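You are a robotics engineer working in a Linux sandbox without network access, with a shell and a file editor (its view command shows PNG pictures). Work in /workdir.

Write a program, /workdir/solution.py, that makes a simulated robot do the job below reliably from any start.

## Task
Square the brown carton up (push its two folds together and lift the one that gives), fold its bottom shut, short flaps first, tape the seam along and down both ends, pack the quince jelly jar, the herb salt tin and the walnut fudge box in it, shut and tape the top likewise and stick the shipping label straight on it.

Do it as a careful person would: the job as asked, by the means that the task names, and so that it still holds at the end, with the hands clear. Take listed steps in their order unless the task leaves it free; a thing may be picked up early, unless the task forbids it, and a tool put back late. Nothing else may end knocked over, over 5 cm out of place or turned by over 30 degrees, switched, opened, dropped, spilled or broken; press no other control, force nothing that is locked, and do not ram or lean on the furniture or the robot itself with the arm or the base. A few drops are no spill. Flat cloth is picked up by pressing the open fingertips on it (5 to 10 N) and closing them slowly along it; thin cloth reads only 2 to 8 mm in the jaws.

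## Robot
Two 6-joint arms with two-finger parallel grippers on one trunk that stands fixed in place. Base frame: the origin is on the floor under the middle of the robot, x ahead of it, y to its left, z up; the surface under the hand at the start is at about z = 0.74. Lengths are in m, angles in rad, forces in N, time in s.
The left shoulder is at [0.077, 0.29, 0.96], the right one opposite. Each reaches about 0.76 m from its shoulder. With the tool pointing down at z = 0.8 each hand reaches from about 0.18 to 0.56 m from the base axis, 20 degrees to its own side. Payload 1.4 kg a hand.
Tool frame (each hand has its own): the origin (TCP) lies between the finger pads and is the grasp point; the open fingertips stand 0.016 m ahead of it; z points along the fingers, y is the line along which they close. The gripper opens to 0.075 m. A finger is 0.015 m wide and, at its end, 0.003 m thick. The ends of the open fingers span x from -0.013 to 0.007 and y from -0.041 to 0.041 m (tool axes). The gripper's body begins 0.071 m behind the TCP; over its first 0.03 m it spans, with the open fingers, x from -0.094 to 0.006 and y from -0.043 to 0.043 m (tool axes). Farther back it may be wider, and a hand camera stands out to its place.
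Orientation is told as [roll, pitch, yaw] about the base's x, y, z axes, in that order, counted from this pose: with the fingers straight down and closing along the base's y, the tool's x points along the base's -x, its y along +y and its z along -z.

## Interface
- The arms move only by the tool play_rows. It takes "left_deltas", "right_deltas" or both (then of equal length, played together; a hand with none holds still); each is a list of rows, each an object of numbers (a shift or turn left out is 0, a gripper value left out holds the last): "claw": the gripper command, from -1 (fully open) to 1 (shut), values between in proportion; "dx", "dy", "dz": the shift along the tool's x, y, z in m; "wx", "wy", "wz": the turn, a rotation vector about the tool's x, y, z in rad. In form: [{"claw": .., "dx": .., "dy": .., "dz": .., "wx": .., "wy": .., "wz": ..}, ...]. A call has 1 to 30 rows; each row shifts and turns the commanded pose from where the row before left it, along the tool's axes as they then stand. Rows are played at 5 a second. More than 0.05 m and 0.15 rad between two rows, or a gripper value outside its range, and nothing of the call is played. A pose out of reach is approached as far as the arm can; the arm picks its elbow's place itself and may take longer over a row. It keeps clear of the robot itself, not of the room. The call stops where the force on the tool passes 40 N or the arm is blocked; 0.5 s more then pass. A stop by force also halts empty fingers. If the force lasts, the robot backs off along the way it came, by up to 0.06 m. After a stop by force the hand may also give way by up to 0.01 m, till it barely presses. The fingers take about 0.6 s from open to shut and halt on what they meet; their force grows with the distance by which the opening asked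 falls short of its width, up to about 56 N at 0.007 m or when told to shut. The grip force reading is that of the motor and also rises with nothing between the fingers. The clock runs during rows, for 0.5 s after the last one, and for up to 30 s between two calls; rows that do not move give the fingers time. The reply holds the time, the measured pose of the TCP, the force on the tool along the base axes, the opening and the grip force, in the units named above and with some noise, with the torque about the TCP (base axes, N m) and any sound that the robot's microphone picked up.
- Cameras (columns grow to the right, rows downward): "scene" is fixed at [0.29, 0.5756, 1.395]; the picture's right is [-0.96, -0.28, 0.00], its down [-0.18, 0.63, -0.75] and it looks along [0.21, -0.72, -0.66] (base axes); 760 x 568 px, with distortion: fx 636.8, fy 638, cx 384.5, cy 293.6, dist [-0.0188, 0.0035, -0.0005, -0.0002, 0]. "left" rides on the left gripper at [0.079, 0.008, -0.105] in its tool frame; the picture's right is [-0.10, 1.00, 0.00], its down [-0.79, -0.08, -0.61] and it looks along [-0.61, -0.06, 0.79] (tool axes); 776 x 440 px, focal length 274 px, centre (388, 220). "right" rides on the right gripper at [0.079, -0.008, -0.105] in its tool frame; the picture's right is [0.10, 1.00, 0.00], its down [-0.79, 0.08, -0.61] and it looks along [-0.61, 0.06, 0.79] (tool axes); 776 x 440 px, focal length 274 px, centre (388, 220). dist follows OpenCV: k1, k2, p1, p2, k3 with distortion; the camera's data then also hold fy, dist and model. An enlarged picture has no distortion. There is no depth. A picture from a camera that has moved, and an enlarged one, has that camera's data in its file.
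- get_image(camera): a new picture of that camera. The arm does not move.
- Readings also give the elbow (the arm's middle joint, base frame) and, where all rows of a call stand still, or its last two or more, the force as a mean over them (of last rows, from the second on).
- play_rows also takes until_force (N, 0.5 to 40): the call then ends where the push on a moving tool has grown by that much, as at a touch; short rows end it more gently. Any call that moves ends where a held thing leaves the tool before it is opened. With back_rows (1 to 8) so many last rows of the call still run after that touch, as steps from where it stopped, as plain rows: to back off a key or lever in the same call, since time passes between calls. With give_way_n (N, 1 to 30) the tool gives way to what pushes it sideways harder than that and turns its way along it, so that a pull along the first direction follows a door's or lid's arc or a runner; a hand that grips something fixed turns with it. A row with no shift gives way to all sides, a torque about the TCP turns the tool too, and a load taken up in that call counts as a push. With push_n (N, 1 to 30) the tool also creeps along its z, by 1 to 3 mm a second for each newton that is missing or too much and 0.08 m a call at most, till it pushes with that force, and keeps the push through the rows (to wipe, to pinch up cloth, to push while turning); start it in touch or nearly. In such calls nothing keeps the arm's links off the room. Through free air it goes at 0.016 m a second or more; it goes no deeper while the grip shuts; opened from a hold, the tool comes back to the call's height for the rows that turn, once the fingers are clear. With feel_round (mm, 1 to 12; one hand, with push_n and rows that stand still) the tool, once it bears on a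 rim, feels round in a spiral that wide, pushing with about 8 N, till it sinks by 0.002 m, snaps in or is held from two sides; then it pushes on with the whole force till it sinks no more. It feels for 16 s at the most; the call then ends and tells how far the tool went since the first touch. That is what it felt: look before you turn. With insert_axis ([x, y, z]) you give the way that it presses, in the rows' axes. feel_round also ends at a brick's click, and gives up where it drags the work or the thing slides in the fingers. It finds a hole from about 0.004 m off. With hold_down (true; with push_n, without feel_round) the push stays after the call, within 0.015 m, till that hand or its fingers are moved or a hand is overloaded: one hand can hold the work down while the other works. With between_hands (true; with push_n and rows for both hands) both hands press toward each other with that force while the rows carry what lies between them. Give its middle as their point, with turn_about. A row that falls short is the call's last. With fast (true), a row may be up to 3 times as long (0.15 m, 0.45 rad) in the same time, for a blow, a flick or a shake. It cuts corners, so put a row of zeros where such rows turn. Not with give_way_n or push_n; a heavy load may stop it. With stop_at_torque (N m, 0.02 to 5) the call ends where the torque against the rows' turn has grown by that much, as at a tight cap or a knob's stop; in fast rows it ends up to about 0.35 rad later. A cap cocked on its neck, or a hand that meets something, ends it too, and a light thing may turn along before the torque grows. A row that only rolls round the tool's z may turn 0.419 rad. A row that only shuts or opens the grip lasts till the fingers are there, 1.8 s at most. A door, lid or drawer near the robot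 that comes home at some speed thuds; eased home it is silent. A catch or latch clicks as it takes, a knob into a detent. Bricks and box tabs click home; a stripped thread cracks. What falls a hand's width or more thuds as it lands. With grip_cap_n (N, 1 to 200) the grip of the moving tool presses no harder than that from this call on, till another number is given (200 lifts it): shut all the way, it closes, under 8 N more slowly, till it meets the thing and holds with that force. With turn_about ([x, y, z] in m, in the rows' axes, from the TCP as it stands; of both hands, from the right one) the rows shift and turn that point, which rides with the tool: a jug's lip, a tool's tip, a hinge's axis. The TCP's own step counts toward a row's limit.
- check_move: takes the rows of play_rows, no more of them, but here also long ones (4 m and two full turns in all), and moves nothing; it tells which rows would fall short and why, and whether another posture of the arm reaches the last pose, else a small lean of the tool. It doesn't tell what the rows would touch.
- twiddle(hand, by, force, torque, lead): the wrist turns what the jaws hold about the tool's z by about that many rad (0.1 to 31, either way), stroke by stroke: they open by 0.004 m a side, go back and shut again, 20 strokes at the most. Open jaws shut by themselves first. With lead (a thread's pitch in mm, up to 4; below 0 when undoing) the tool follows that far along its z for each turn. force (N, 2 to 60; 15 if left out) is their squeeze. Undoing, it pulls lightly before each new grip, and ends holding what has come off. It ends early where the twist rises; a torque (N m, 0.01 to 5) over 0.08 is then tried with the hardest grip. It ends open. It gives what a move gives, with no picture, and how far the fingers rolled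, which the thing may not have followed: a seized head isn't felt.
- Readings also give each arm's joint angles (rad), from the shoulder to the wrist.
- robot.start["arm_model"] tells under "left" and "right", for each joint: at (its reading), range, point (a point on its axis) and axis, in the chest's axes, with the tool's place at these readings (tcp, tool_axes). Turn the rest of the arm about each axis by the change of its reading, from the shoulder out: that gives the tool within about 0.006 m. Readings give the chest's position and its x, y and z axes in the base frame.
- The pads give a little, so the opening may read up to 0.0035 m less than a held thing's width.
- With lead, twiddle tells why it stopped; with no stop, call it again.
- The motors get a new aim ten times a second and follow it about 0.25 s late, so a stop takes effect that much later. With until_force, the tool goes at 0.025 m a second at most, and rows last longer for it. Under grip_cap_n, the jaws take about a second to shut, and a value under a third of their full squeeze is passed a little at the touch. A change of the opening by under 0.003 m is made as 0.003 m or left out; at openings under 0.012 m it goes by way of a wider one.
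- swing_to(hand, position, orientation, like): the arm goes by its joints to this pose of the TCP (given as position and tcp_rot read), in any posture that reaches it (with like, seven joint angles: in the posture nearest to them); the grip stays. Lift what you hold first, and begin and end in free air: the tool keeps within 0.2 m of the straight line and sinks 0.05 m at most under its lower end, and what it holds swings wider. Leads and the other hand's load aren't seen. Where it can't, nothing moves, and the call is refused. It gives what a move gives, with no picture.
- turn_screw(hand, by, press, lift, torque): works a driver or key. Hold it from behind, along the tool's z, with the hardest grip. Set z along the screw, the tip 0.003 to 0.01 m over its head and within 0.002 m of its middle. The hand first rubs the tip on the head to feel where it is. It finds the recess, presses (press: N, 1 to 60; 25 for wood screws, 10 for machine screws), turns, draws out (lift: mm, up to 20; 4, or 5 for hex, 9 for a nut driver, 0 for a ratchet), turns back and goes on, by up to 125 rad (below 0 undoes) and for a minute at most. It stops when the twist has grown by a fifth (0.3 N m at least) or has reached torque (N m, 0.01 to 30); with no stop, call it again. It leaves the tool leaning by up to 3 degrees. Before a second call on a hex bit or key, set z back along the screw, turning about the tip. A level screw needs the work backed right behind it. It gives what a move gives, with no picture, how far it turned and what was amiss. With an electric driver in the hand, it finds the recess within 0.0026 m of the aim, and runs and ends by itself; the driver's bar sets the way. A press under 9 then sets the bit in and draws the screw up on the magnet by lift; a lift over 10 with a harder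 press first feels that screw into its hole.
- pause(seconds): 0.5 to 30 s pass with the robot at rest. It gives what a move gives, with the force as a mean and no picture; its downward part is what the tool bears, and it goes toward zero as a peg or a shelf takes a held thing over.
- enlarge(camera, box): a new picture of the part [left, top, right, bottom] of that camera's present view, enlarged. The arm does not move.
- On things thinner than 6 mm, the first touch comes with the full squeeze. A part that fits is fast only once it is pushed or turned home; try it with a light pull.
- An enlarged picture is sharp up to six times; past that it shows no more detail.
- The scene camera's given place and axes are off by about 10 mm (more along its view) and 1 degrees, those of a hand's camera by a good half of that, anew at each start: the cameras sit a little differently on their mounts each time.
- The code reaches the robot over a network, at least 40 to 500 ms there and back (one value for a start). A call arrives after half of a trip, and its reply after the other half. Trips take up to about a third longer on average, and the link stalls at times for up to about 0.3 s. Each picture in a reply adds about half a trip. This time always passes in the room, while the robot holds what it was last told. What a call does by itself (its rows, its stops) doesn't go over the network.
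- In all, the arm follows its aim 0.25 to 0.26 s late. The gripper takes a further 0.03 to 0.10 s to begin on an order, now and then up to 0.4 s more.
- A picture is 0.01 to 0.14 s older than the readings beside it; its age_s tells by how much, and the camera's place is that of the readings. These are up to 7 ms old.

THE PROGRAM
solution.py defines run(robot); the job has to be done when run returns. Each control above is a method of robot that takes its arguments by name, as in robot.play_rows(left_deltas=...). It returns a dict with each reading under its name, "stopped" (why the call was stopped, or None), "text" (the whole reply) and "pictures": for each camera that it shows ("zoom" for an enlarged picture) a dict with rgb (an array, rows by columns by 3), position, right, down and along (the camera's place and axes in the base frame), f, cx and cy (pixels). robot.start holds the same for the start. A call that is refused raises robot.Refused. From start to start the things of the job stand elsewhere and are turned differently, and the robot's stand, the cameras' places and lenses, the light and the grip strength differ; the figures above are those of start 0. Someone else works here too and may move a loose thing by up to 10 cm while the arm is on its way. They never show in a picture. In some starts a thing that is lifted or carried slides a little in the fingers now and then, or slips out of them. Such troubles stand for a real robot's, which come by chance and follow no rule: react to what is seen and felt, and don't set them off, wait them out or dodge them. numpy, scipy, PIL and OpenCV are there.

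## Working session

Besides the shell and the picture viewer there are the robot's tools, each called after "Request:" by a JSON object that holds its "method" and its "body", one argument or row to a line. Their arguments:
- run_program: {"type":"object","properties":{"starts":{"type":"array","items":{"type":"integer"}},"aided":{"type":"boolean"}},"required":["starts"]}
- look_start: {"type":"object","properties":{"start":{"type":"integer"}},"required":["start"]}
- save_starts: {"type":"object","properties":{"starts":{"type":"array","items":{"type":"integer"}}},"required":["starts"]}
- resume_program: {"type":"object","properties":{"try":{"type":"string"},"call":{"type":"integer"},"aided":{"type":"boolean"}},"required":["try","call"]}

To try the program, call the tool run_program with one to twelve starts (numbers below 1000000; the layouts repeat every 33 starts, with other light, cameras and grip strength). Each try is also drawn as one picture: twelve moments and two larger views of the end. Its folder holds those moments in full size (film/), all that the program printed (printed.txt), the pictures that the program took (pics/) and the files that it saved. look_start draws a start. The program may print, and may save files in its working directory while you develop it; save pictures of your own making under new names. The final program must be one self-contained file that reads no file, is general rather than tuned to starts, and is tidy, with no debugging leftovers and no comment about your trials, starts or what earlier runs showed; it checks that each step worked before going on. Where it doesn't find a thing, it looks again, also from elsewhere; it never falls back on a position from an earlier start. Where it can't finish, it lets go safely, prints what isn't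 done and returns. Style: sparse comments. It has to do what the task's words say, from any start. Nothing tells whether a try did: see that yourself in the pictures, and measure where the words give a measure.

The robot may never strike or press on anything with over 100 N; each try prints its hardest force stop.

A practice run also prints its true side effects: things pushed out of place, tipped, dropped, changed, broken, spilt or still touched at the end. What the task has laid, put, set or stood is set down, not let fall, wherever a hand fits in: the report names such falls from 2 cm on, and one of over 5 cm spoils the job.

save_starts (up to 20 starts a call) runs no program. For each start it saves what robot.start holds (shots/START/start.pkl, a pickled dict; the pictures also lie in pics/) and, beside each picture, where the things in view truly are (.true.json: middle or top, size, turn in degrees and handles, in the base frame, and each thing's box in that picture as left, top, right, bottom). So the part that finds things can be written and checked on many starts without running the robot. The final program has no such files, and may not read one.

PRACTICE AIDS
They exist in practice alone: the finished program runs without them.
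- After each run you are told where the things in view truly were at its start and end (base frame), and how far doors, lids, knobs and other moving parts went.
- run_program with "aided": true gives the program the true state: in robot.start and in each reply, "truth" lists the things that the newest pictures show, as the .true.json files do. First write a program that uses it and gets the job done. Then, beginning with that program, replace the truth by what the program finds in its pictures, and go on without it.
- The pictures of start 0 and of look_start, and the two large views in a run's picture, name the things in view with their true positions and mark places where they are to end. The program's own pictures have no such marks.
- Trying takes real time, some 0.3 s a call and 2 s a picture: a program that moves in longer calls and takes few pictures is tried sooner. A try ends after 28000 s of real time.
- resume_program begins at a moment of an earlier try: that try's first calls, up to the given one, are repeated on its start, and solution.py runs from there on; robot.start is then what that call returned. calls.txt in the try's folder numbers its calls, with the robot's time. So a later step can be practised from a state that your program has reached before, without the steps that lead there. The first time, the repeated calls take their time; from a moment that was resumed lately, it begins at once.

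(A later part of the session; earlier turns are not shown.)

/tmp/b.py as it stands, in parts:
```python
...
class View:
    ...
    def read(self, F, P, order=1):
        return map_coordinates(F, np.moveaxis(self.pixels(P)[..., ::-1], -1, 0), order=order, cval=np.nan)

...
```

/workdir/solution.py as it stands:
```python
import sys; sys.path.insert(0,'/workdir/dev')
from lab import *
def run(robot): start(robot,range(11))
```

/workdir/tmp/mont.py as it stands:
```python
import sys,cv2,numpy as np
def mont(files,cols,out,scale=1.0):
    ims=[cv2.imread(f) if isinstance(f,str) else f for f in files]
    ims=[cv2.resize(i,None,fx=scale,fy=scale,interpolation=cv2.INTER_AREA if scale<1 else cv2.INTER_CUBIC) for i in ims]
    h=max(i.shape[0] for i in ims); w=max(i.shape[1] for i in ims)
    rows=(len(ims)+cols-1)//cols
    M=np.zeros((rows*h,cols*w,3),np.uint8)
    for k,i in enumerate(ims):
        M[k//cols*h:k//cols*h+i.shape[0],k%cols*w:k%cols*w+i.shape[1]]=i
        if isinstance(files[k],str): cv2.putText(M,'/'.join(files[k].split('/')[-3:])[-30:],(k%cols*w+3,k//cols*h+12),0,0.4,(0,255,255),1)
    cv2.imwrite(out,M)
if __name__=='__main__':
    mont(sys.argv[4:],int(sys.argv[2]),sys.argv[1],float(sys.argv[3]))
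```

```bash
cd /workdir && sed -n 200,420p src/h_carton.py
```

```text
    card = apply(inv(holds), shell([-.1, 0, 0], [.1, FLAP, 0], .01))
    free = np.min([distance(solid, card) for solid in palm_solids(np.eye(4), -.066)], (0, 2)) > 0.006
    return holds[free], slant[free], place[free]


def pinched(rig, *hands):
    need(min(rig[hand].width for hand in hands) > 0.0008, 'a flap is not between the fingers')


def tilted(E, degrees):
    """The carton's frame when it is tilted about the far edge of its lowest flap, which lies at E."""
    return E @ pose(rx(-rad(degrees))) @ shift(-EDGE)


def astride(F, degrees, aside):
    """A flap's frame, tipped outward about its free edge and shifted to its outer side."""
    return F @ shift(EY * FLAP) @ pose(rx(-rad(degrees))) @ shift([0, -FLAP, -aside])


def rising(c, lift, askew):
    """The states of the half-open carton on its way from lying to standing at the work spot."""
    goal = standing(*np.add(SPOT[False], [0, 0, rad(askew)]), c.angle)
    first, last = c.frame @ shift(EDGE), goal.frame @ shift(EDGE) @ pose(rx(np.pi / 2))
    way = [(0, 34, 0, .5), (.05, 38, .6, 1), (.25, 45, 1, 1), (.5, 52, 1, 1), (.75, 62, 1, 1), (1, 72, .5, 1),
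           (1, 78, 0, .5), (1, 90, 0, .1)]
    return [c.but(tilted(raised(between(first, last, t), up * lift), tilt), flaps={BACK: SPLAY * hanging})
            for t, tilt, up, hanging in way]


def before_flap(c, pitch):
    return shift(EZ * .015 - c.frame[:3, 1] * .035) @ astride(c.flap(*BACK), pitch, .022)


def plan_standing(rig, c, askews=(0,)):
    """The merit of the right hand's best hold on the upper long flap, that hold, its pitch, and the carton's way."""
    holds, slant, place = pinches(range(-56, 57, 8), (-.06, -.03, 0, .03, .06), 0.035)
    around, best = rig.solids(without=rig.movable), (-9, None, None, None)
    for askew, lift, pitch in zip(*grid(askews, (.03, .06, .09), (40, 52))):
        way, extra = rising(c, lift, askew), lift + 0.005 * (pitch + askew) - 0.23
        stages = [(T, {**around, **s.solids([BACK])})
                  for T, s in ((before_flap(c, pitch), c), *((s.flap(*BACK), s) for s in way))]
        k, merit = rig['right'].best_of(holds, stages, hand_points(.02), abs(place) * 2 + abs(slant) * .002)
        merit = min(merit, rig.room(np.vstack([s.points() for s in way]), rig.movable).min() / 0.025)
        best = max(best, (merit - extra, holds[k], pitch, way), key=lambda plan: plan[0])
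        if merit > 0.7:
            break
    return best


def stand_up(rig):
    """The right hand takes the half-open carton by its upper long flap and stands it bottom up."""
    c = rig.carton
    merit, H, pitch, way = plan_standing(rig, c, (0, 20, 40))
    need(merit > -0.1, 'the right hand finds no way to stand the carton up')
    A = astride(c.flap(*BACK), pitch, .022) @ H
    rig.travel(right=before_flap(c, pitch) @ H, jaws={'right': OPEN})
    rig.confirm()
    rig.expect(way[-1], c)
    rig.move(right=A, step=.015)
    skews = np.linspace(pitch, 0, 7)
    widths = 0.035 * np.sin(rad(skews)) + 0.004
    path = [astride(c.but(tilted(c.frame @ shift(EDGE), .7 * (pitch - skew))).flap(*BACK, -rad(.3 * (pitch - skew))),
                    skew, (width - 0.004) / 2) @ H for skew, width in zip(skews, widths)]
    rig.play({'right': [between(A, path[0], .5), path[0], path[0], *path, path[-1], path[-1]]},
             {'right': [widths[0] + .004] * 3 + [*widths[1:-1], 0]})
    pinched(rig, 'right')
    poses = [s.flap(*BACK) @ H for s in way]
    for part in (poses[1:6], poses[6:]):
        rig.move(right=part, step=.022)
    rig.settle('right', tries=1)
    rig.debug('stood')
    rig.grip('right', [.01, .03, .05], 5)
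    rig.debug('let go')
    rig.move(right=raised(poses[-1], 0.012) @ shift(-EZ * 0.06))
    rig.review()


def square_up(rig, most=152):
    """Both hands take a long flap and push the two sharp folds together, past square, so that it stays square."""
    c, flaps = rig.carton, {'right': BACK, 'left': FRONT}
    holds, slant, place = pinches(range(-48, 49, 8), (-.06, -.03, 0, .03, .06), 0.035)

    def sheared(angle, up=0.006):
        s = standing(*SQUARED, rad(angle))
        return s.but(raised(s.frame, up), flaps=dict.fromkeys(flaps.values(), SPLAY))

    states = [c.but(raised(c.frame, 0.006), flaps=dict.fromkeys(flaps.values(), SPLAY)), sheared(95), sheared(most)]
    H = {}
    for hand, flap in flaps.items():
        stages = []
        for s, out in ((states[0], .04), *((s, 0) for s in states)):
            other = rig['right'].solids(s.flap(*BACK) @ H['right'], .02) if H else {}
            stages.append((s.flap(*flap) @ shift(EY * out), {**rig.solids(carton=s.solids([flap])), **other}))
        H[hand] = holds[rig[hand].select('square the carton', holds, stages, hand_points(.02),
                                         abs(place) * 2 + abs(slant) * .002)]

    def both(states):
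        return {hand: [s.flap(*flap) @ H[hand] for s in states] for hand, flap in flaps.items()}

    A = {hand: astride(c.flap(*flap), np.degrees(c.flaps.get(flap, 0) - SPLAY), 0) @ H[hand]
         for hand, flap in flaps.items()}
    rig.travel(**{hand: T @ shift(-EZ * .055) for hand, T in A.items()}, jaws=dict.fromkeys(HANDS, .06))
    rig.confirm(0.012)
    rig.expect(standing(*SQUARED, rad(88)).folded(-6, -6))
    rig.move(**A, step=.02)
    rig.together(both([states[0].but(c.frame)]), jaws=dict.fromkeys(HANDS, 0))
    rig.press(2, left=0 * EZ)
    pinched(rig, *HANDS)
    rig.together(both([states[0], *map(sheared, np.linspace(np.degrees(c.angle) + 10, most, 11))]), .02)
    rig.call('pause', seconds=4)
    rig.debug('sheared')
    rig.together(both([*map(sheared, np.linspace(most, 88, 6)), sheared(88, 0)]), .02)
    rig.play({hand: [rig[hand].aim] * 3 for hand in HANDS}, dict.fromkeys(HANDS, .05))
    rig.move(**{hand: raised(rig[hand].aim, .012) @ shift(-EZ * .075) for hand in HANDS})
    rig.review()


def off_corner(normals):
    """A cost for each way, in the tool's axes, to press on a wall: only a pad's corner both grips and lets it swing."""
    x, _, z = normals.T
    return 0.3 * np.abs(np.arccos(z) - rad(55)) + 4 * np.maximum(0, np.maximum(x - .75, z - .72))


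def turn_over(rig):
    """Two fingertips lift the carton by its ends and roll it toward its heavy, shut side."""
    c, lid = rig.carton, rig.carton.lid()
    first = lid[2, 2] > 0.5
    pivot = apply(lid, [0, 0, -.079])
    start, end = planar(*pivot[:2], heading(lid[:3, 0]), pivot[2]), planar(*TURNED, .821)
    way = [(0, pivot[2], 0, 0), (.15, .875, 10, 10), (.5, .9, 36, 36), (1, .89, 65, 65), (1, end[2, 3], 65, 90)]
    frames = [between(start, end, t) for t, *_ in way]
    frames = [raised(P, z - P[2, 3]) for P, (_, z, *_) in zip(frames, way)]
    H = {}
    for hand in HANDS:
        inward = EX * SIDE[hand]
        F = shift(-inward * (LONG / 2 + CARD))
        stages = [(start @ shift(-inward * .02) @ F, rig.solids())]
        for P, (*_, turn, roll) in zip(frames, way):
            T = P @ pose(rx(rad(turn))) @ F
            body = c.but(P @ pose(rx(rad(roll))) @ inv(start) @ c.frame).solids()
            stages.append((T, rig.solids(carton=body), P[:3, :3] @ inward * 7))
        H[hand] = F @ rig[hand].choose('turn the carton over', stages, lambda R: off_corner(inward @ R))

    def both(P, turn, out=0.0):
        return {hand: P @ pose(rx(rad(turn)), -EX * SIDE[hand] * out) @ H[hand] for hand in HANDS}

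    def squeeze(P, force, up=0.0):
        return {hand: P[:3, 0] * SIDE[hand] * force + EZ * up for hand in HANDS}

    rig.travel(**both(start, 0, .02), jaws=dict.fromkeys(HANDS, 0))
    rig.confirm()
    on_side, shut = (c.but(end @ pose(rx(rad(roll))) @ inv(start) @ c.frame) for roll in (90 * first, 0))
    rig.expect(standing(*TURNED, upright=True), on_side.resting(), shut.resting())
    rig.move(**both(start, 0, .004), step=.01)
    rig.settle(*HANDS)
    rig.move(**both(start, 0), step=.005, pushes=squeeze(start, 7))
    for P, (*_, turn, roll) in zip(frames[1:], way[1:]):
        rig.together(both(P, turn), .015, .09, pushes=squeeze(P, 7, .6 * (roll < 90)))
        rig.debug(f'turn {roll}')
    rig.press(**squeeze(end, 0))
    rig.move(**both(end, 65, .03), step=.012)
    rig.things['carton'] = {**rig.outcomes[0].solids(), 'side': box(end, [-.11, -.11, -.1], [.11, .11, .075])}
    rig.travel(**REST)
    rig.review()


def turned_over(rig):
    """Whether the carton stands upright. Its outline is the same either way up, so the tape has to tell."""
    c = rig.carton
    if abs(c.frame[2, 1]) > 0.7:
        place = (*c.middle()[:2], heading(c.frame[:3, 0]), c.angle)
        bottom_up = standing(*place).folded(90, 90, 90)
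        cover = tape_cover(rig.views, bottom_up.lid(), np.arange(-.08, .081, .01))
        if np.isfinite(cover) and c.upright() == (cover > 0.5):
            rig.believe(bottom_up if cover > 0.5 else standing(*place, True))
    return rig.carton.upright()


def at_spot(c, spot, within=0.014, degrees=4.5):
    x, y, yaw = spot
    return np.linalg.norm(c.middle()[:2] - [x, y]) < within and abs(wrap(heading(c.frame[:3, 0]) - yaw)) < rad(degrees)


def lead(rig, flaps, way):
    """A hand takes one of these upright flaps from above, and by it leads the carton through the given states."""
    c, plans = rig.carton, []
    holds, slant, place = pinches(range(-80, 81, 8), (-.07, -.04, -.02, 0, .02, .04, .07), .03)
    cost = abs(slant) * .003 + abs(place) * 3
    for hand, flap in (('right', BACK), ('right', FRONT), ('left', FRONT), ('left', BACK)):
        if flap in flaps:
            stages = [(raised(s.flap(*flap), up), rig.solids(carton=s.solids([flap])))
                      for s, up in ((c, .045), *((s, 0) for s in (c, *way)), (way[-1], .045))]
            k, merit = rig[hand].best_of(holds, stages, hand_points(.04), cost)
            plans.append((min(merit, 0.4), hand, [s.flap(*flap) @ holds[k] for s in (c, *way)]))
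    merit, hand, path = max(plans, key=lambda plan: plan[0])
    need(merit > 0.1, 'no hand finds a way to take the carton by a flap')
    rig.travel(**{other_of(hand): REST[other_of(hand)]})
    rig.travel(**{hand: raised(path[0], 0.045)}, jaws={hand: 0.05})
    rig.confirm(0.012)
    rig.expect(way[-1])
    rig.move(**{hand: path[0]}, step=0.02)
    rig.settle(hand)
    rig.grip(hand, [.03, .015, .005, 0], 5)
    pinched(rig, hand)
    rig.move(**{hand: path[1:]}, step=0.015, turn=0.07)
    rig.settle(hand)
    rig.grip(hand, 0.04, 4)
    rig.move(**{hand: raised(path[-1], 0.045)})
    rig.review()


def shift_carton(rig, spot):
    c = rig.carton
    goal = standing(*spot, c.angle, c.upright()).frame
    lead(rig, (FRONT, BACK), [c.but(raised(between(c.frame, goal, t), 0.003 * (t < 1))) for t in (.2, .8, 1)])


def splay(rig, flap):
    """Bends a long flap outward, off the way of the short ones."""
    lead(rig, [flap], [rig.carton.but(flaps={flap: rad(angle)}) for angle in (-12, -24, -6)])
```

```bash
cd /workdir && cat tmp/dall.py; cat tmp/lay.py | head -50; ls shots/24/pics
```

```text
"""dry runs over layouts: python tmp/dall.py steps(comma) layouts..."""
import sys,os; os.environ['DRY']='1'; os.environ['OMP_NUM_THREADS']='1'; os.environ['OPENBLAS_NUM_THREADS']='1'; sys.path.insert(0,'/workdir/dev')
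import io,contextlib,multiprocessing,traceback
from dry import Dummy
from lab import *
import lab
OPT['quiet']=True
def spy(name,f):
    o=getattr(lab,name)
    def w(*a,**k):
        r=o(*a,**k); t=f(r,*a)
        if t: print(' ',t)
        return r
    setattr(lab,name,w)
spy('slide_flat',lambda r,g,D:f"slide{mm(D[:2,3]-g.c0[:2,3])}{deg(wrap(heading(D[:3,0])-heading(g.c0[:3,0]))):.0f}")
spy('flat_goal',lambda r,g:setattr(g,'c0',g.carton.frame))
spy('put_down',lambda r,g,h,G:f"{g.cur}{mm(G[:2,3])}"+(f"{deg(heading(G[:3,0])):.0f}" if g.cur=='gun' else '') if caller(3)!='lay_strip' and caller(3)!='return_gun' else 0)
def one(n):
    f=io.StringIO(); t=time.time(); d=Dummy(n)
    with contextlib.redirect_stdout(f):
        try: start(d,eval(sys.argv[1]))
        except Exception: print('EXC',traceback.format_exc()[-400:])
    L=[]
    for l in f.getvalue().split('\n'):
        l=l.strip().split(' z=')[0]
        if l and l not in L and not any(k in l for k in os.environ.get('SKIP','zzz').split(',')): L.append(l)
    return f'{n} ({time.time()-t:.0f}s,{d.t:.0f}s): '+'; '.join(L)
with multiprocessing.Pool(2) as p:
    for r in p.imap(one,list(map(int,sys.argv[2:])) or range(33)): print(r[:420],flush=True)
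import sys,json; sys.path.insert(0,'/workdir/dev')
from vis import *
def truth(n):
    T={}
    for c in ['scene','left','right']:
        for t in json.load(open(f'/workdir/shots/{n}/pics/000_{c}.true.json'))['things']: T[t['name']]=t
    return T
if __name__=='__main__':
  ims=[]; S=230
  for n in range(33):
    T=truth(n); im=np.full((int(.95*S),int(1.25*S),3),255,np.uint8)
    px=lambda P:np.round(np.c_[(.5-P[:,1])*S,(.9-P[:,0])*S]).astype(np.int32)
    def rect(c,yaw,lo,hi,col):
        P=pt(pose(rz(np.radians(yaw)),[c[0],c[1],0]),[[lo[0],lo[1],0],[hi[0],lo[1],0],[hi[0],hi[1],0],[lo[0],hi[1],0]]); cv2.fillPoly(im,[px(P)],col)
    rect((0,0),0,(-.05,-.38),(.16,.38),(200,200,200))
    for y in (.3,-.3): cv2.circle(im,tuple(px(np.array([[.06,y]]))[0].tolist()),4,(0,0,0),-1)
    for k,t in T.items():
        if k=='brown carton': rect(t['centre'],t['yaw'],(-.105,-.126),(.25,.126),(90,160,210)); rect(t['centre'],t['yaw'],(-.105,-.053),(.105,.053),(60,120,170))
        elif 'size' in t and 'centre' in t:
            col={'qu':(0,0,150),'he':(0,130,0),'wa':(150,0,120),'sh':(230,230,0),'la':(0,0,0),'re':(0,0,255)}.get(k[:2],(128,128,128)); s=np.array(t['size'][:2])/2
            rect(t['centre'],t['yaw'],-s,s,col)
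    cv2.putText(im,str(n),(4,16),0,.55,(0,0,0),1); cv2.rectangle(im,(0,0),im.shape[1::-1],(0,0,0),1); ims.append(im)
  ims+= [ims[0]*0]*2
  cv2.imwrite('tmp/a.png',np.vstack([np.hstack(ims[i:i+5]) for i in range(0,35,5)]))
000_left.json
000_left.png
000_left.true.json
000_right.json
000_right.png
000_right.true.json
000_scene.json
000_scene.png
000_scene.true.json
```

```bash
cd /workdir && python tmp/lay.py && python tmp/mont.py tmp/m.png 2 0.9 shots/24/pics/000_scene.png shots/24/pics/000_right.png shots/24/pics/000_left.png shots/0/pics/000_scene.png; cat dev/dry.py | head -80
```

```text
"""dry run: python3 dev/dry.py START  (kinematic dummy, blank pictures)"""
import sys,os,json,pickle,runpy; sys.path.insert(0,'/workdir/dev')
from kin import *
class Dummy:
    class Refused(Exception): pass
    def __init__(s,n):
        s.start=pickle.load(open(f'/workdir/shots/{n}/start.pkl','rb')); T={}
        for c in ['scene','left','right']:
            for t in json.load(open(f'/workdir/shots/{n}/pics/000_{c}.true.json'))['things']: T[t['name']]=t
        s.start['truth']=list(T.values()); s.n=n
        s.T={h:pose(rpy(s.start[h+'_tcp_rot']),s.start[h+'_position']) for h in SIDE}; s.t=0; s.w={h:.075 for h in SIDE}
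        s.X={}
        for h in SIDE:
            p=s.start['pictures'][h]; s.X[h]=inv(s.T[h])@pose(np.c_[p['right'],p['down'],p['along']],p['position'])
    def reply(s):
        r=dict(stopped=None,text='',time=round(s.t,1),pictures={})
        for h in SIDE:
            r[h+'_position']=list(s.T[h][:3,3]); r[h+'_tcp_rot']=list(Rotation.from_matrix(s.T[h][:3,:3]@DOWN).as_euler('xyz'))
            r[h+'_force']=[0,0,0]; r[h+'_moment']=[0,0,0]; r[h+'_width']=s.w[h]; r[h+'_grip_force']=0
        return r
    def play_rows(s,left_deltas=None,right_deltas=None,**k):
        for h,rows in (('left',left_deltas),('right',right_deltas)):
            for r in rows or []:
                v=np.array([r.get(k,0) for k in ('dx','dy','dz','wx','wy','wz')]); s.T[h]=s.T[h]@pose(rotv(v[3:]),v[:3])
                if 'claw' in r: s.w[h]=round((1-r['claw'])*.0375,4)
        s.t+=.7+.2*len(left_deltas or right_deltas); return s.reply()
    def swing_to(s,hand,position,orientation): s.T[hand]=pose(rpy(orientation),position); s.t+=2; return s.reply()
    def check_move(s,**k): return dict(text='',stopped=None)
    def pause(s,seconds): s.t+=seconds; return s.reply()
    def get_image(s,camera):
        p=dict(s.start['pictures'][camera])
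        if camera in SIDE:
            C=s.T[camera]@s.X[camera]; p.update(position=C[:3,3],right=C[:3,0],down=C[:3,1],along=C[:3,2])
        return dict(stopped=None,text='',pictures={camera:p})
    def enlarge(s,camera,box): return dict(stopped=None,text='',pictures={'zoom':s.get_image(camera)['pictures'][camera]})
if __name__=='__main__':
    os.makedirs('/tmp/dry',exist_ok=True); os.chdir('/tmp/dry'); os.environ['DRY']='1'
    d=Dummy(int(sys.argv[1])); runpy.run_path('/workdir/solution.py')['run'](d); print('dry ok',d.t)
```

View /workdir/tmp/a.png

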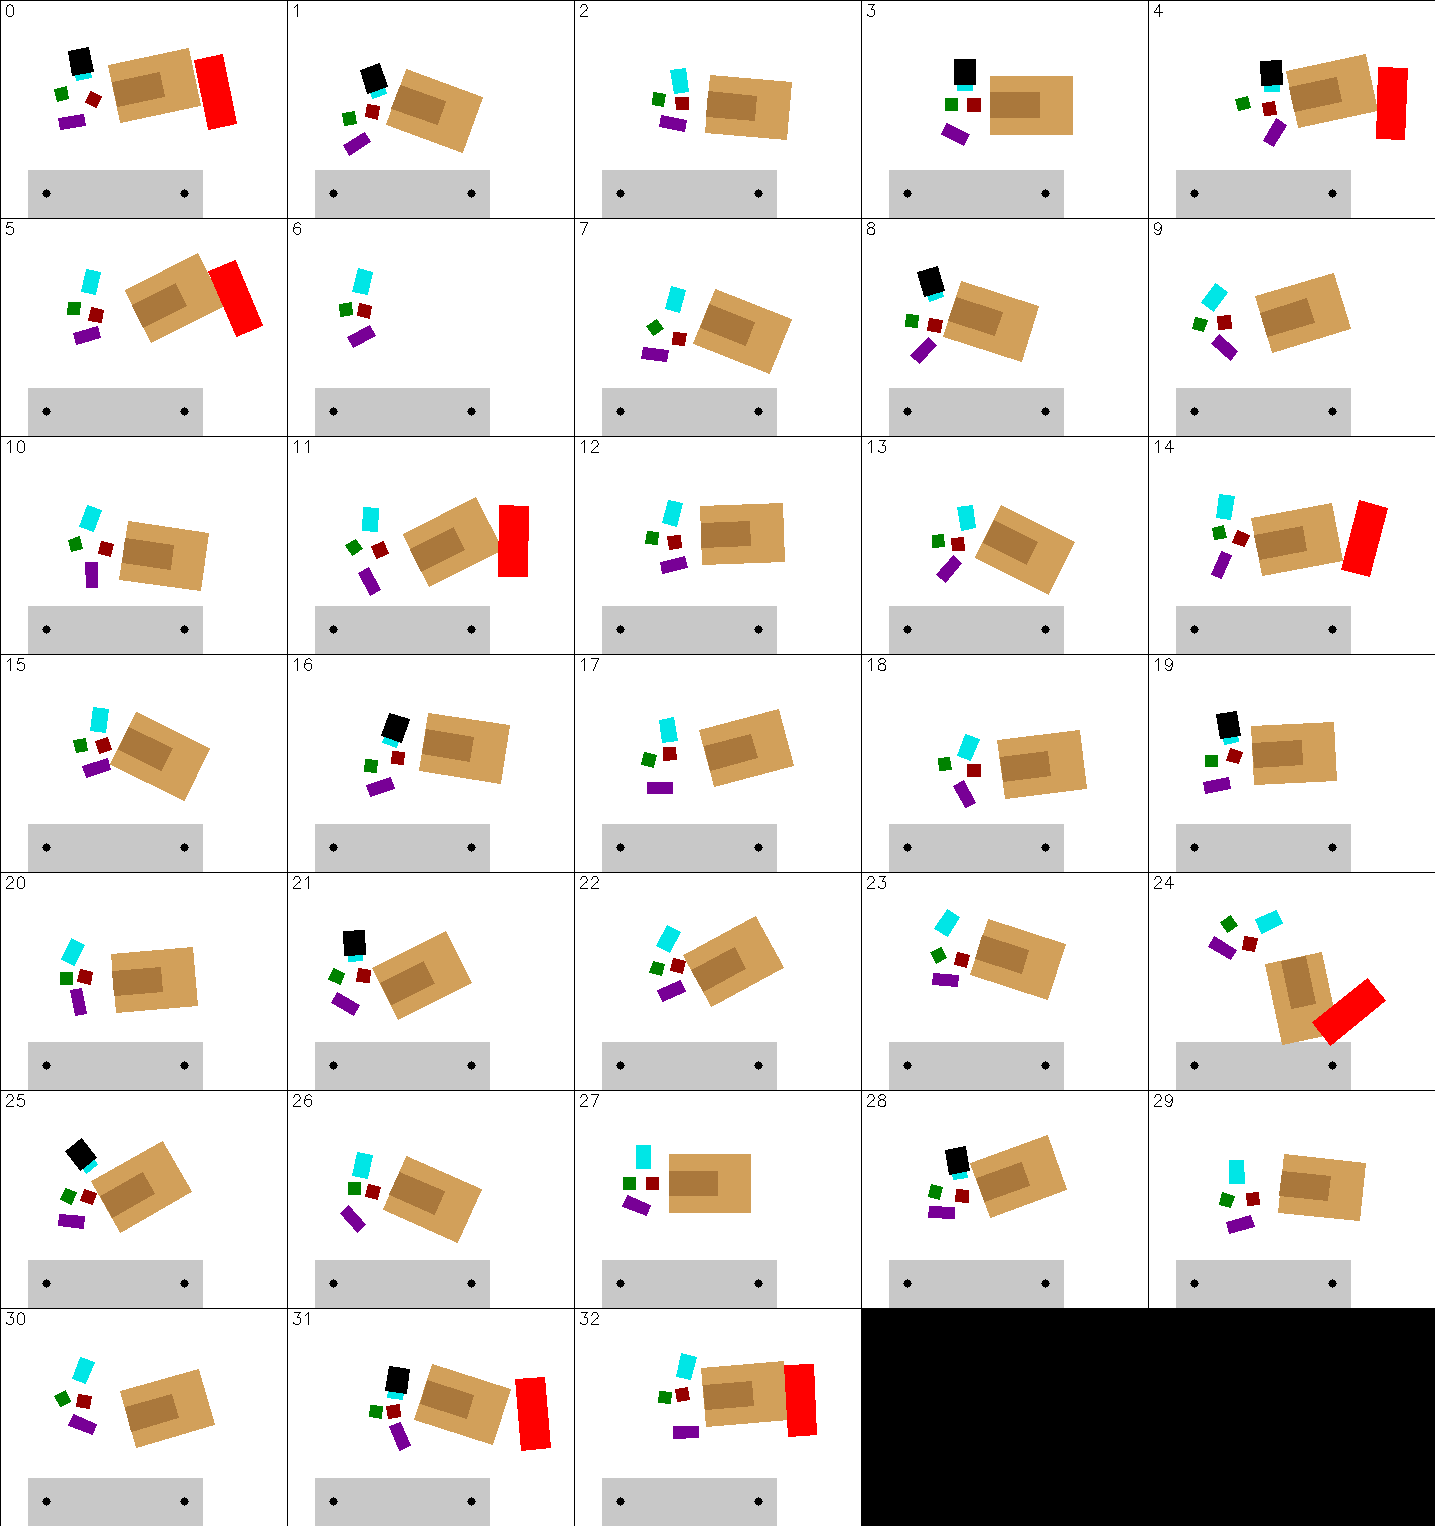

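View /workdir/tmp/m.png

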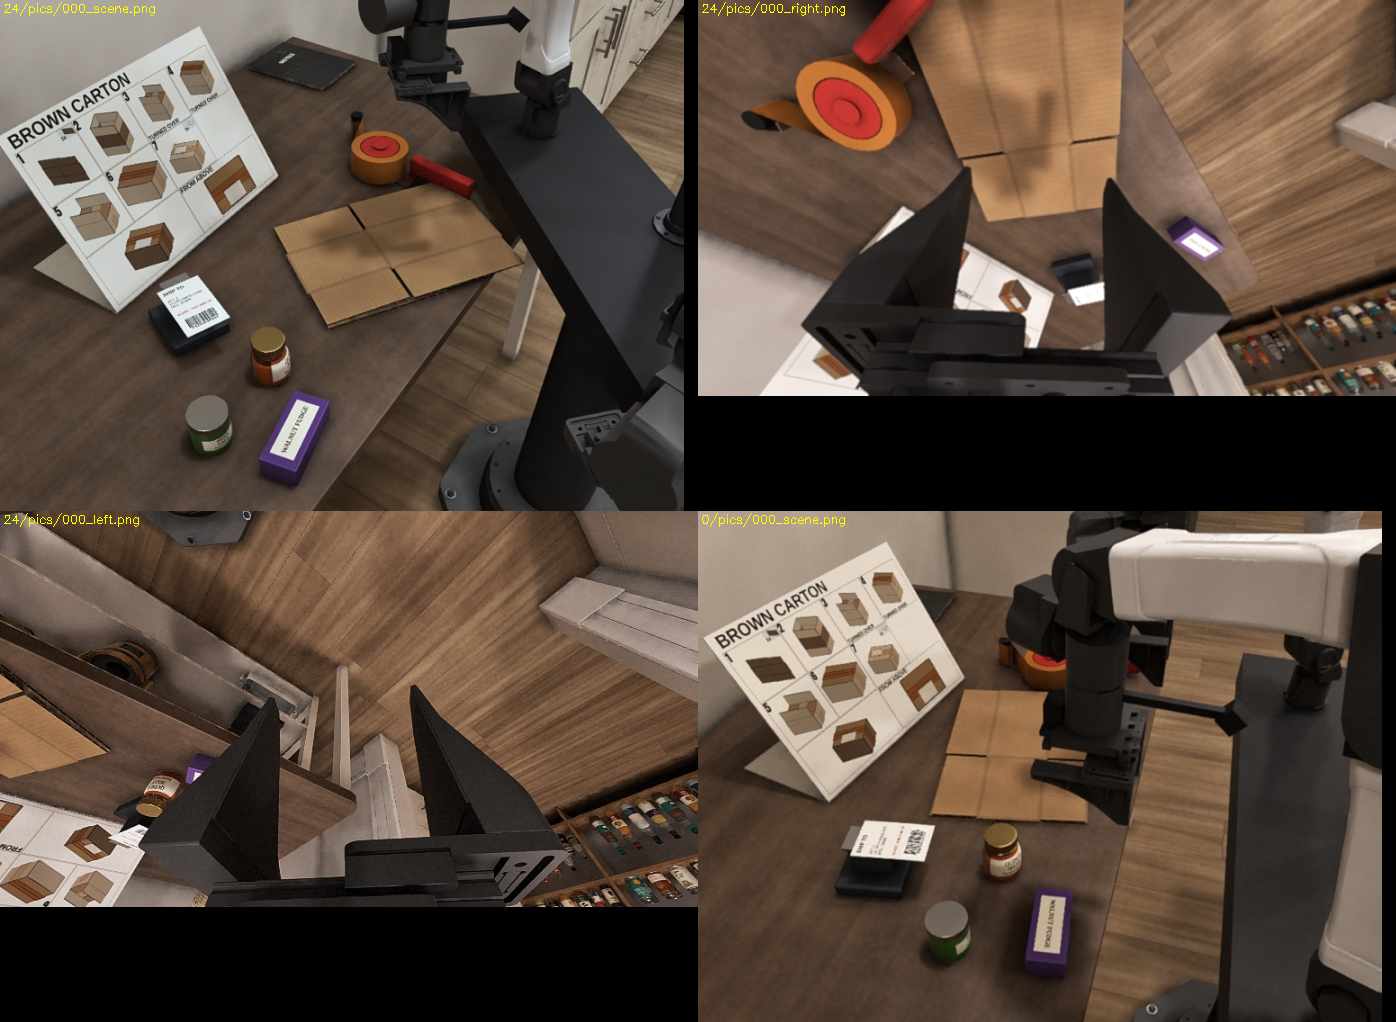

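```bash
cd /workdir && cat > tmp/t81.py <<'E'
import glob,re,numpy as np
for d in sorted(glob.glob('runs/09[7-9]_*')+glob.glob('runs/101_*')):
    try: L=open(d+'/log.txt').read().split('\n')
    except: continue
    out=[];cur=[]
    for l in L:
        m=re.match(r'\s+\d+ \[(.*?)\] at \[(.*?)\] w ([\d.]+) F',l)
        if m:
            p=list(map(float,m[1].split()))
            if p[0]==-135: cur=[]; out.append(cur)
            cur.append(float(m[3]))
    print(d[5:],' | '.join(' '.join(f'{c[k]:.1f}' for k in (0,1,2,4,9,13) if k<len(c))+f' max {max(c):.1f}' for c in out))
E
python tmp/t81.py; grep -n "roller" dev/lab.py | head
```

```text
097_start167 21.9 21.9 21.9 21.9 21.9 21.9 max 21.9 | 21.9 21.9 21.9 21.9 21.9 21.9 max 21.9
097_start168 21.9 21.9 21.9 21.9 21.9 21.9 max 21.9 | 21.9 21.9 21.9 21.9 21.9 21.9 max 21.9
097_start169 21.7 21.7 21.9 21.9 21.7 21.7 max 21.9
097_start170 21.7 21.7 21.7 21.8 21.7 21.7 max 21.8 | 21.7 21.7 21.8 21.7 21.7 21.7 max 21.8
097_start175 21.8 21.8 21.8 21.8 21.8 21.8 max 21.8
097_start176 21.8 21.7 21.7 21.7 21.8 21.7 max 21.8 | 21.8 21.8 21.7 21.8 21.8 21.7 max 21.8
097_start179 21.8 21.8 21.8 21.8 21.8 21.8 max 21.8 | 21.8 21.8 21.8 21.8 21.8 21.8 max 21.9
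097_start181 21.8 21.8 21.8 21.8 21.8 21.8 max 21.8
097_start182 21.8 21.8 21.8 21.8 21.8 21.8 max 21.8 | 21.8 21.8 21.8 21.8 21.8 21.8 max 21.8
097_start183 21.8 21.8 21.8 21.8 21.8 21.7 max 21.8 | 21.8 21.8 21.8 21.8 21.8 21.7 max 21.8
097_start185 21.6 21.6 21.8 21.8 21.6 21.6 max 21.8 | 21.6 21.6 21.8 21.8 21.6 21.6 max 21.8
097_start187 21.7 21.7 21.9 21.9 21.9 21.7 max 21.9 | 21.7 21.7 21.9 21.9 21.7 21.7 max 21.9
098_start169 
098_start175 21.8 21.8 21.8 21.8 21.8 21.8 max 21.8 | 21.8 21.8 21.8 21.8 21.8 21.8 max 21.8
098_start176 21.7 21.7 21.8 21.7 21.7 21.7 max 21.8 | 21.8 21.8 21.8 21.8 21.7 21.7 max 21.8
098_start181 21.8 21.8 21.8 21.8 21.8 21.8 max 21.8 | 21.8 21.8 21.8 21.8 21.8 21.8 max 21.8 | 21.8 21.8 21.8 21.8 21.8 21.8 max 21.8 | 21.8 21.8 21.8 21.8 21.8 21.8 max 21.8 | 21.8 21.8 21.8 21.8 21.8 21.8 max 21.8
098_start200 21.7 21.7 21.7 21.7 21.7 21.7 max 21.7
098_start201 21.8 21.8 21.8 21.8 21.8 21.8 max 21.8 | 21.8 21.8 21.8 21.8 21.8 21.8 max 21.8
098_start204 21.7 21.7 21.7 21.7 21.7 21.7 max 21.7 | 21.7 21.7 21.7 21.7 21.7 21.7 max 21.7 | 21.7 21.7 21.7 21.7 21.7 21.7 max 21.7
098_start205 21.7 21.7 21.9 21.9 21.7 21.7 max 21.9 | 21.7 21.7 21.7 21.7 21.7 21.7 max 21.9
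098_start207 21.7 21.7 21.7 21.7 21.7 21.7 max 21.7 | 21.7 21.7 21.7 21.7 21.7 21.7 max 21.7
098_start211 21.8 21.8 21.8 21.8 21.8 21.8 max 21.8 | 21.8 21.8 21.8 21.8 21.8 21.8 max 21.8
098_start212 21.8 21.8 21.8 21.8 21.8 21.8 max 21.8 | 21.8 21.8 21.8 21.8 21.8 21.8 max 21.8
098_start217 21.7 21.7 21.7 21.7 21.7 21.7 max 21.7 | 21.7 21.7 21.7 21.7 21.7 21.7 max 21.7 | 21.7 21.7 21.7 21.7 21.7 21.7 max 21.7
099_start181 21.8 21.8 21.8 21.8 21.8 21.8 max 21.8 | 21.8 21.8 21.8 21.8 21.8 21.8 max 21.8
099_start200 21.7 21.7 21.7 21.7 21.7 21.7 max 21.7 | 21.7 21.7 21.7 21.7 21.7 21.7 max 21.7
099_start204 21.7 21.7 21.7 21.7 21.7 21.7 max 21.7 | 21.7 21.7 21.7 21.7 21.7 21.7 max 21.7
099_start217 21.7 21.7 21.7 21.7 21.7 21.7 max 21.7 | 21.7 21.7 21.7 21.7 21.7 21.7 max 21.7
099_start218 21.7 21.7 21.8 21.7 21.7 21.7 max 21.8 | 21.7 21.7 21.7 21.7 21.7 21.7 max 21.8
099_start219 21.9 21.9 21.9 21.9 21.9 21.9 max 21.9 | 21.9 21.9 21.9 21.9 21.9 21.9 max 21.9
099_start220 21.6 21.6 21.8 21.8 21.8 21.8 max 21.8 | 21.6 21.6 21.8 21.6 21.6 21.6 max 21.8 | 21.6 21.6 21.8 21.8 21.8 21.8 max 21.8
099_start221 21.7 21.7 21.7 21.7 21.7 21.7 max 21.7 | 21.7 21.7 21.7 21.7 21.7 21.7 max 21.7 | 21.7 21.7 21.7 21.7 21.7 21.7 max 21.7
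099_start223 
099_start224 21.8 21.8 21.8 21.8 21.8 21.8 max 21.8 | 21.8 21.8 21.8 21.8 21.8 21.8 max 21.8
099_start225 21.8 21.8 21.8 21.8 21.8 21.8 max 21.8 | 21.8 21.8 21.8 21.8 21.8 21.8 max 21.8
099_start226 21.8 21.8 21.8 21.8 21.8 21.8 max 21.8
101_start219 21.9 21.9 21.9 21.9 21.9 21.9 max 21.9 | 21.9 21.9 21.9 21.9 21.9 21.9 max 21.9
101_start223 21.9 21.9 21.9 21.9 21.9 21.9 max 21.9 | 21.9 21.9 21.9 21.9 21.9 21.9 max 21.9
101_start225 21.8 21.8 21.8 21.8 21.8 21.8 max 21.8 | 21.8 21.8 21.8 21.8 21.8 21.8 max 21.8
101_start226 21.8 21.8 21.8 21.8 21.8 21.8 max 21.8 | 21.8 21.8 21.8 21.8 21.8 21.8 max 21.8
101_start227 21.8 21.8 21.8 21.8 21.8 21.8 max 21.8 | 21.8 21.8 21.8 21.8 21.8 21.8 max 21.8
101_start228 21.7 21.7 21.9 21.9 21.7 21.7 max 21.9 | 21.7 21.7 21.9 21.9 21.7 21.7 max 21.9
101_start229 21.8 21.8 21.8 21.8 21.8 21.8 max 21.8 | 21.8 21.8 21.8 21.8 21.8 21.8 max 21.8
101_start230 21.3 21.3 max 21.3
101_start231 21.8 21.8 21.8 21.8 21.8 21.8 max 21.8 | 21.8 21.8 21.8 21.8 21.8 21.8 max 21.8
101_start232 21.8 21.8 21.8 21.8 21.8 21.8 max 21.8 | 21.8 21.8 21.8 21.8 21.8 21.8 max 21.8
101_start237 21.9 21.9 21.9 21.9 21.9 21.9 max 21.9 | 21.9 21.9 21.9 21.9 21.9 21.9 max 21.9
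101_start239 21.8 21.8 21.8 21.8 21.8 21.8 max 21.8 | 21.8 21.8 21.8 21.8 21.8 21.8 max 21.8
39:OPT=dict(cheat=False,debug=True,quiet=False,roller=1)
142:    def debug_roller(s,lid,H,place,along,up):
143:        if DRY or not OPT['roller']: return
145:        if OPT['roller']>1:
```

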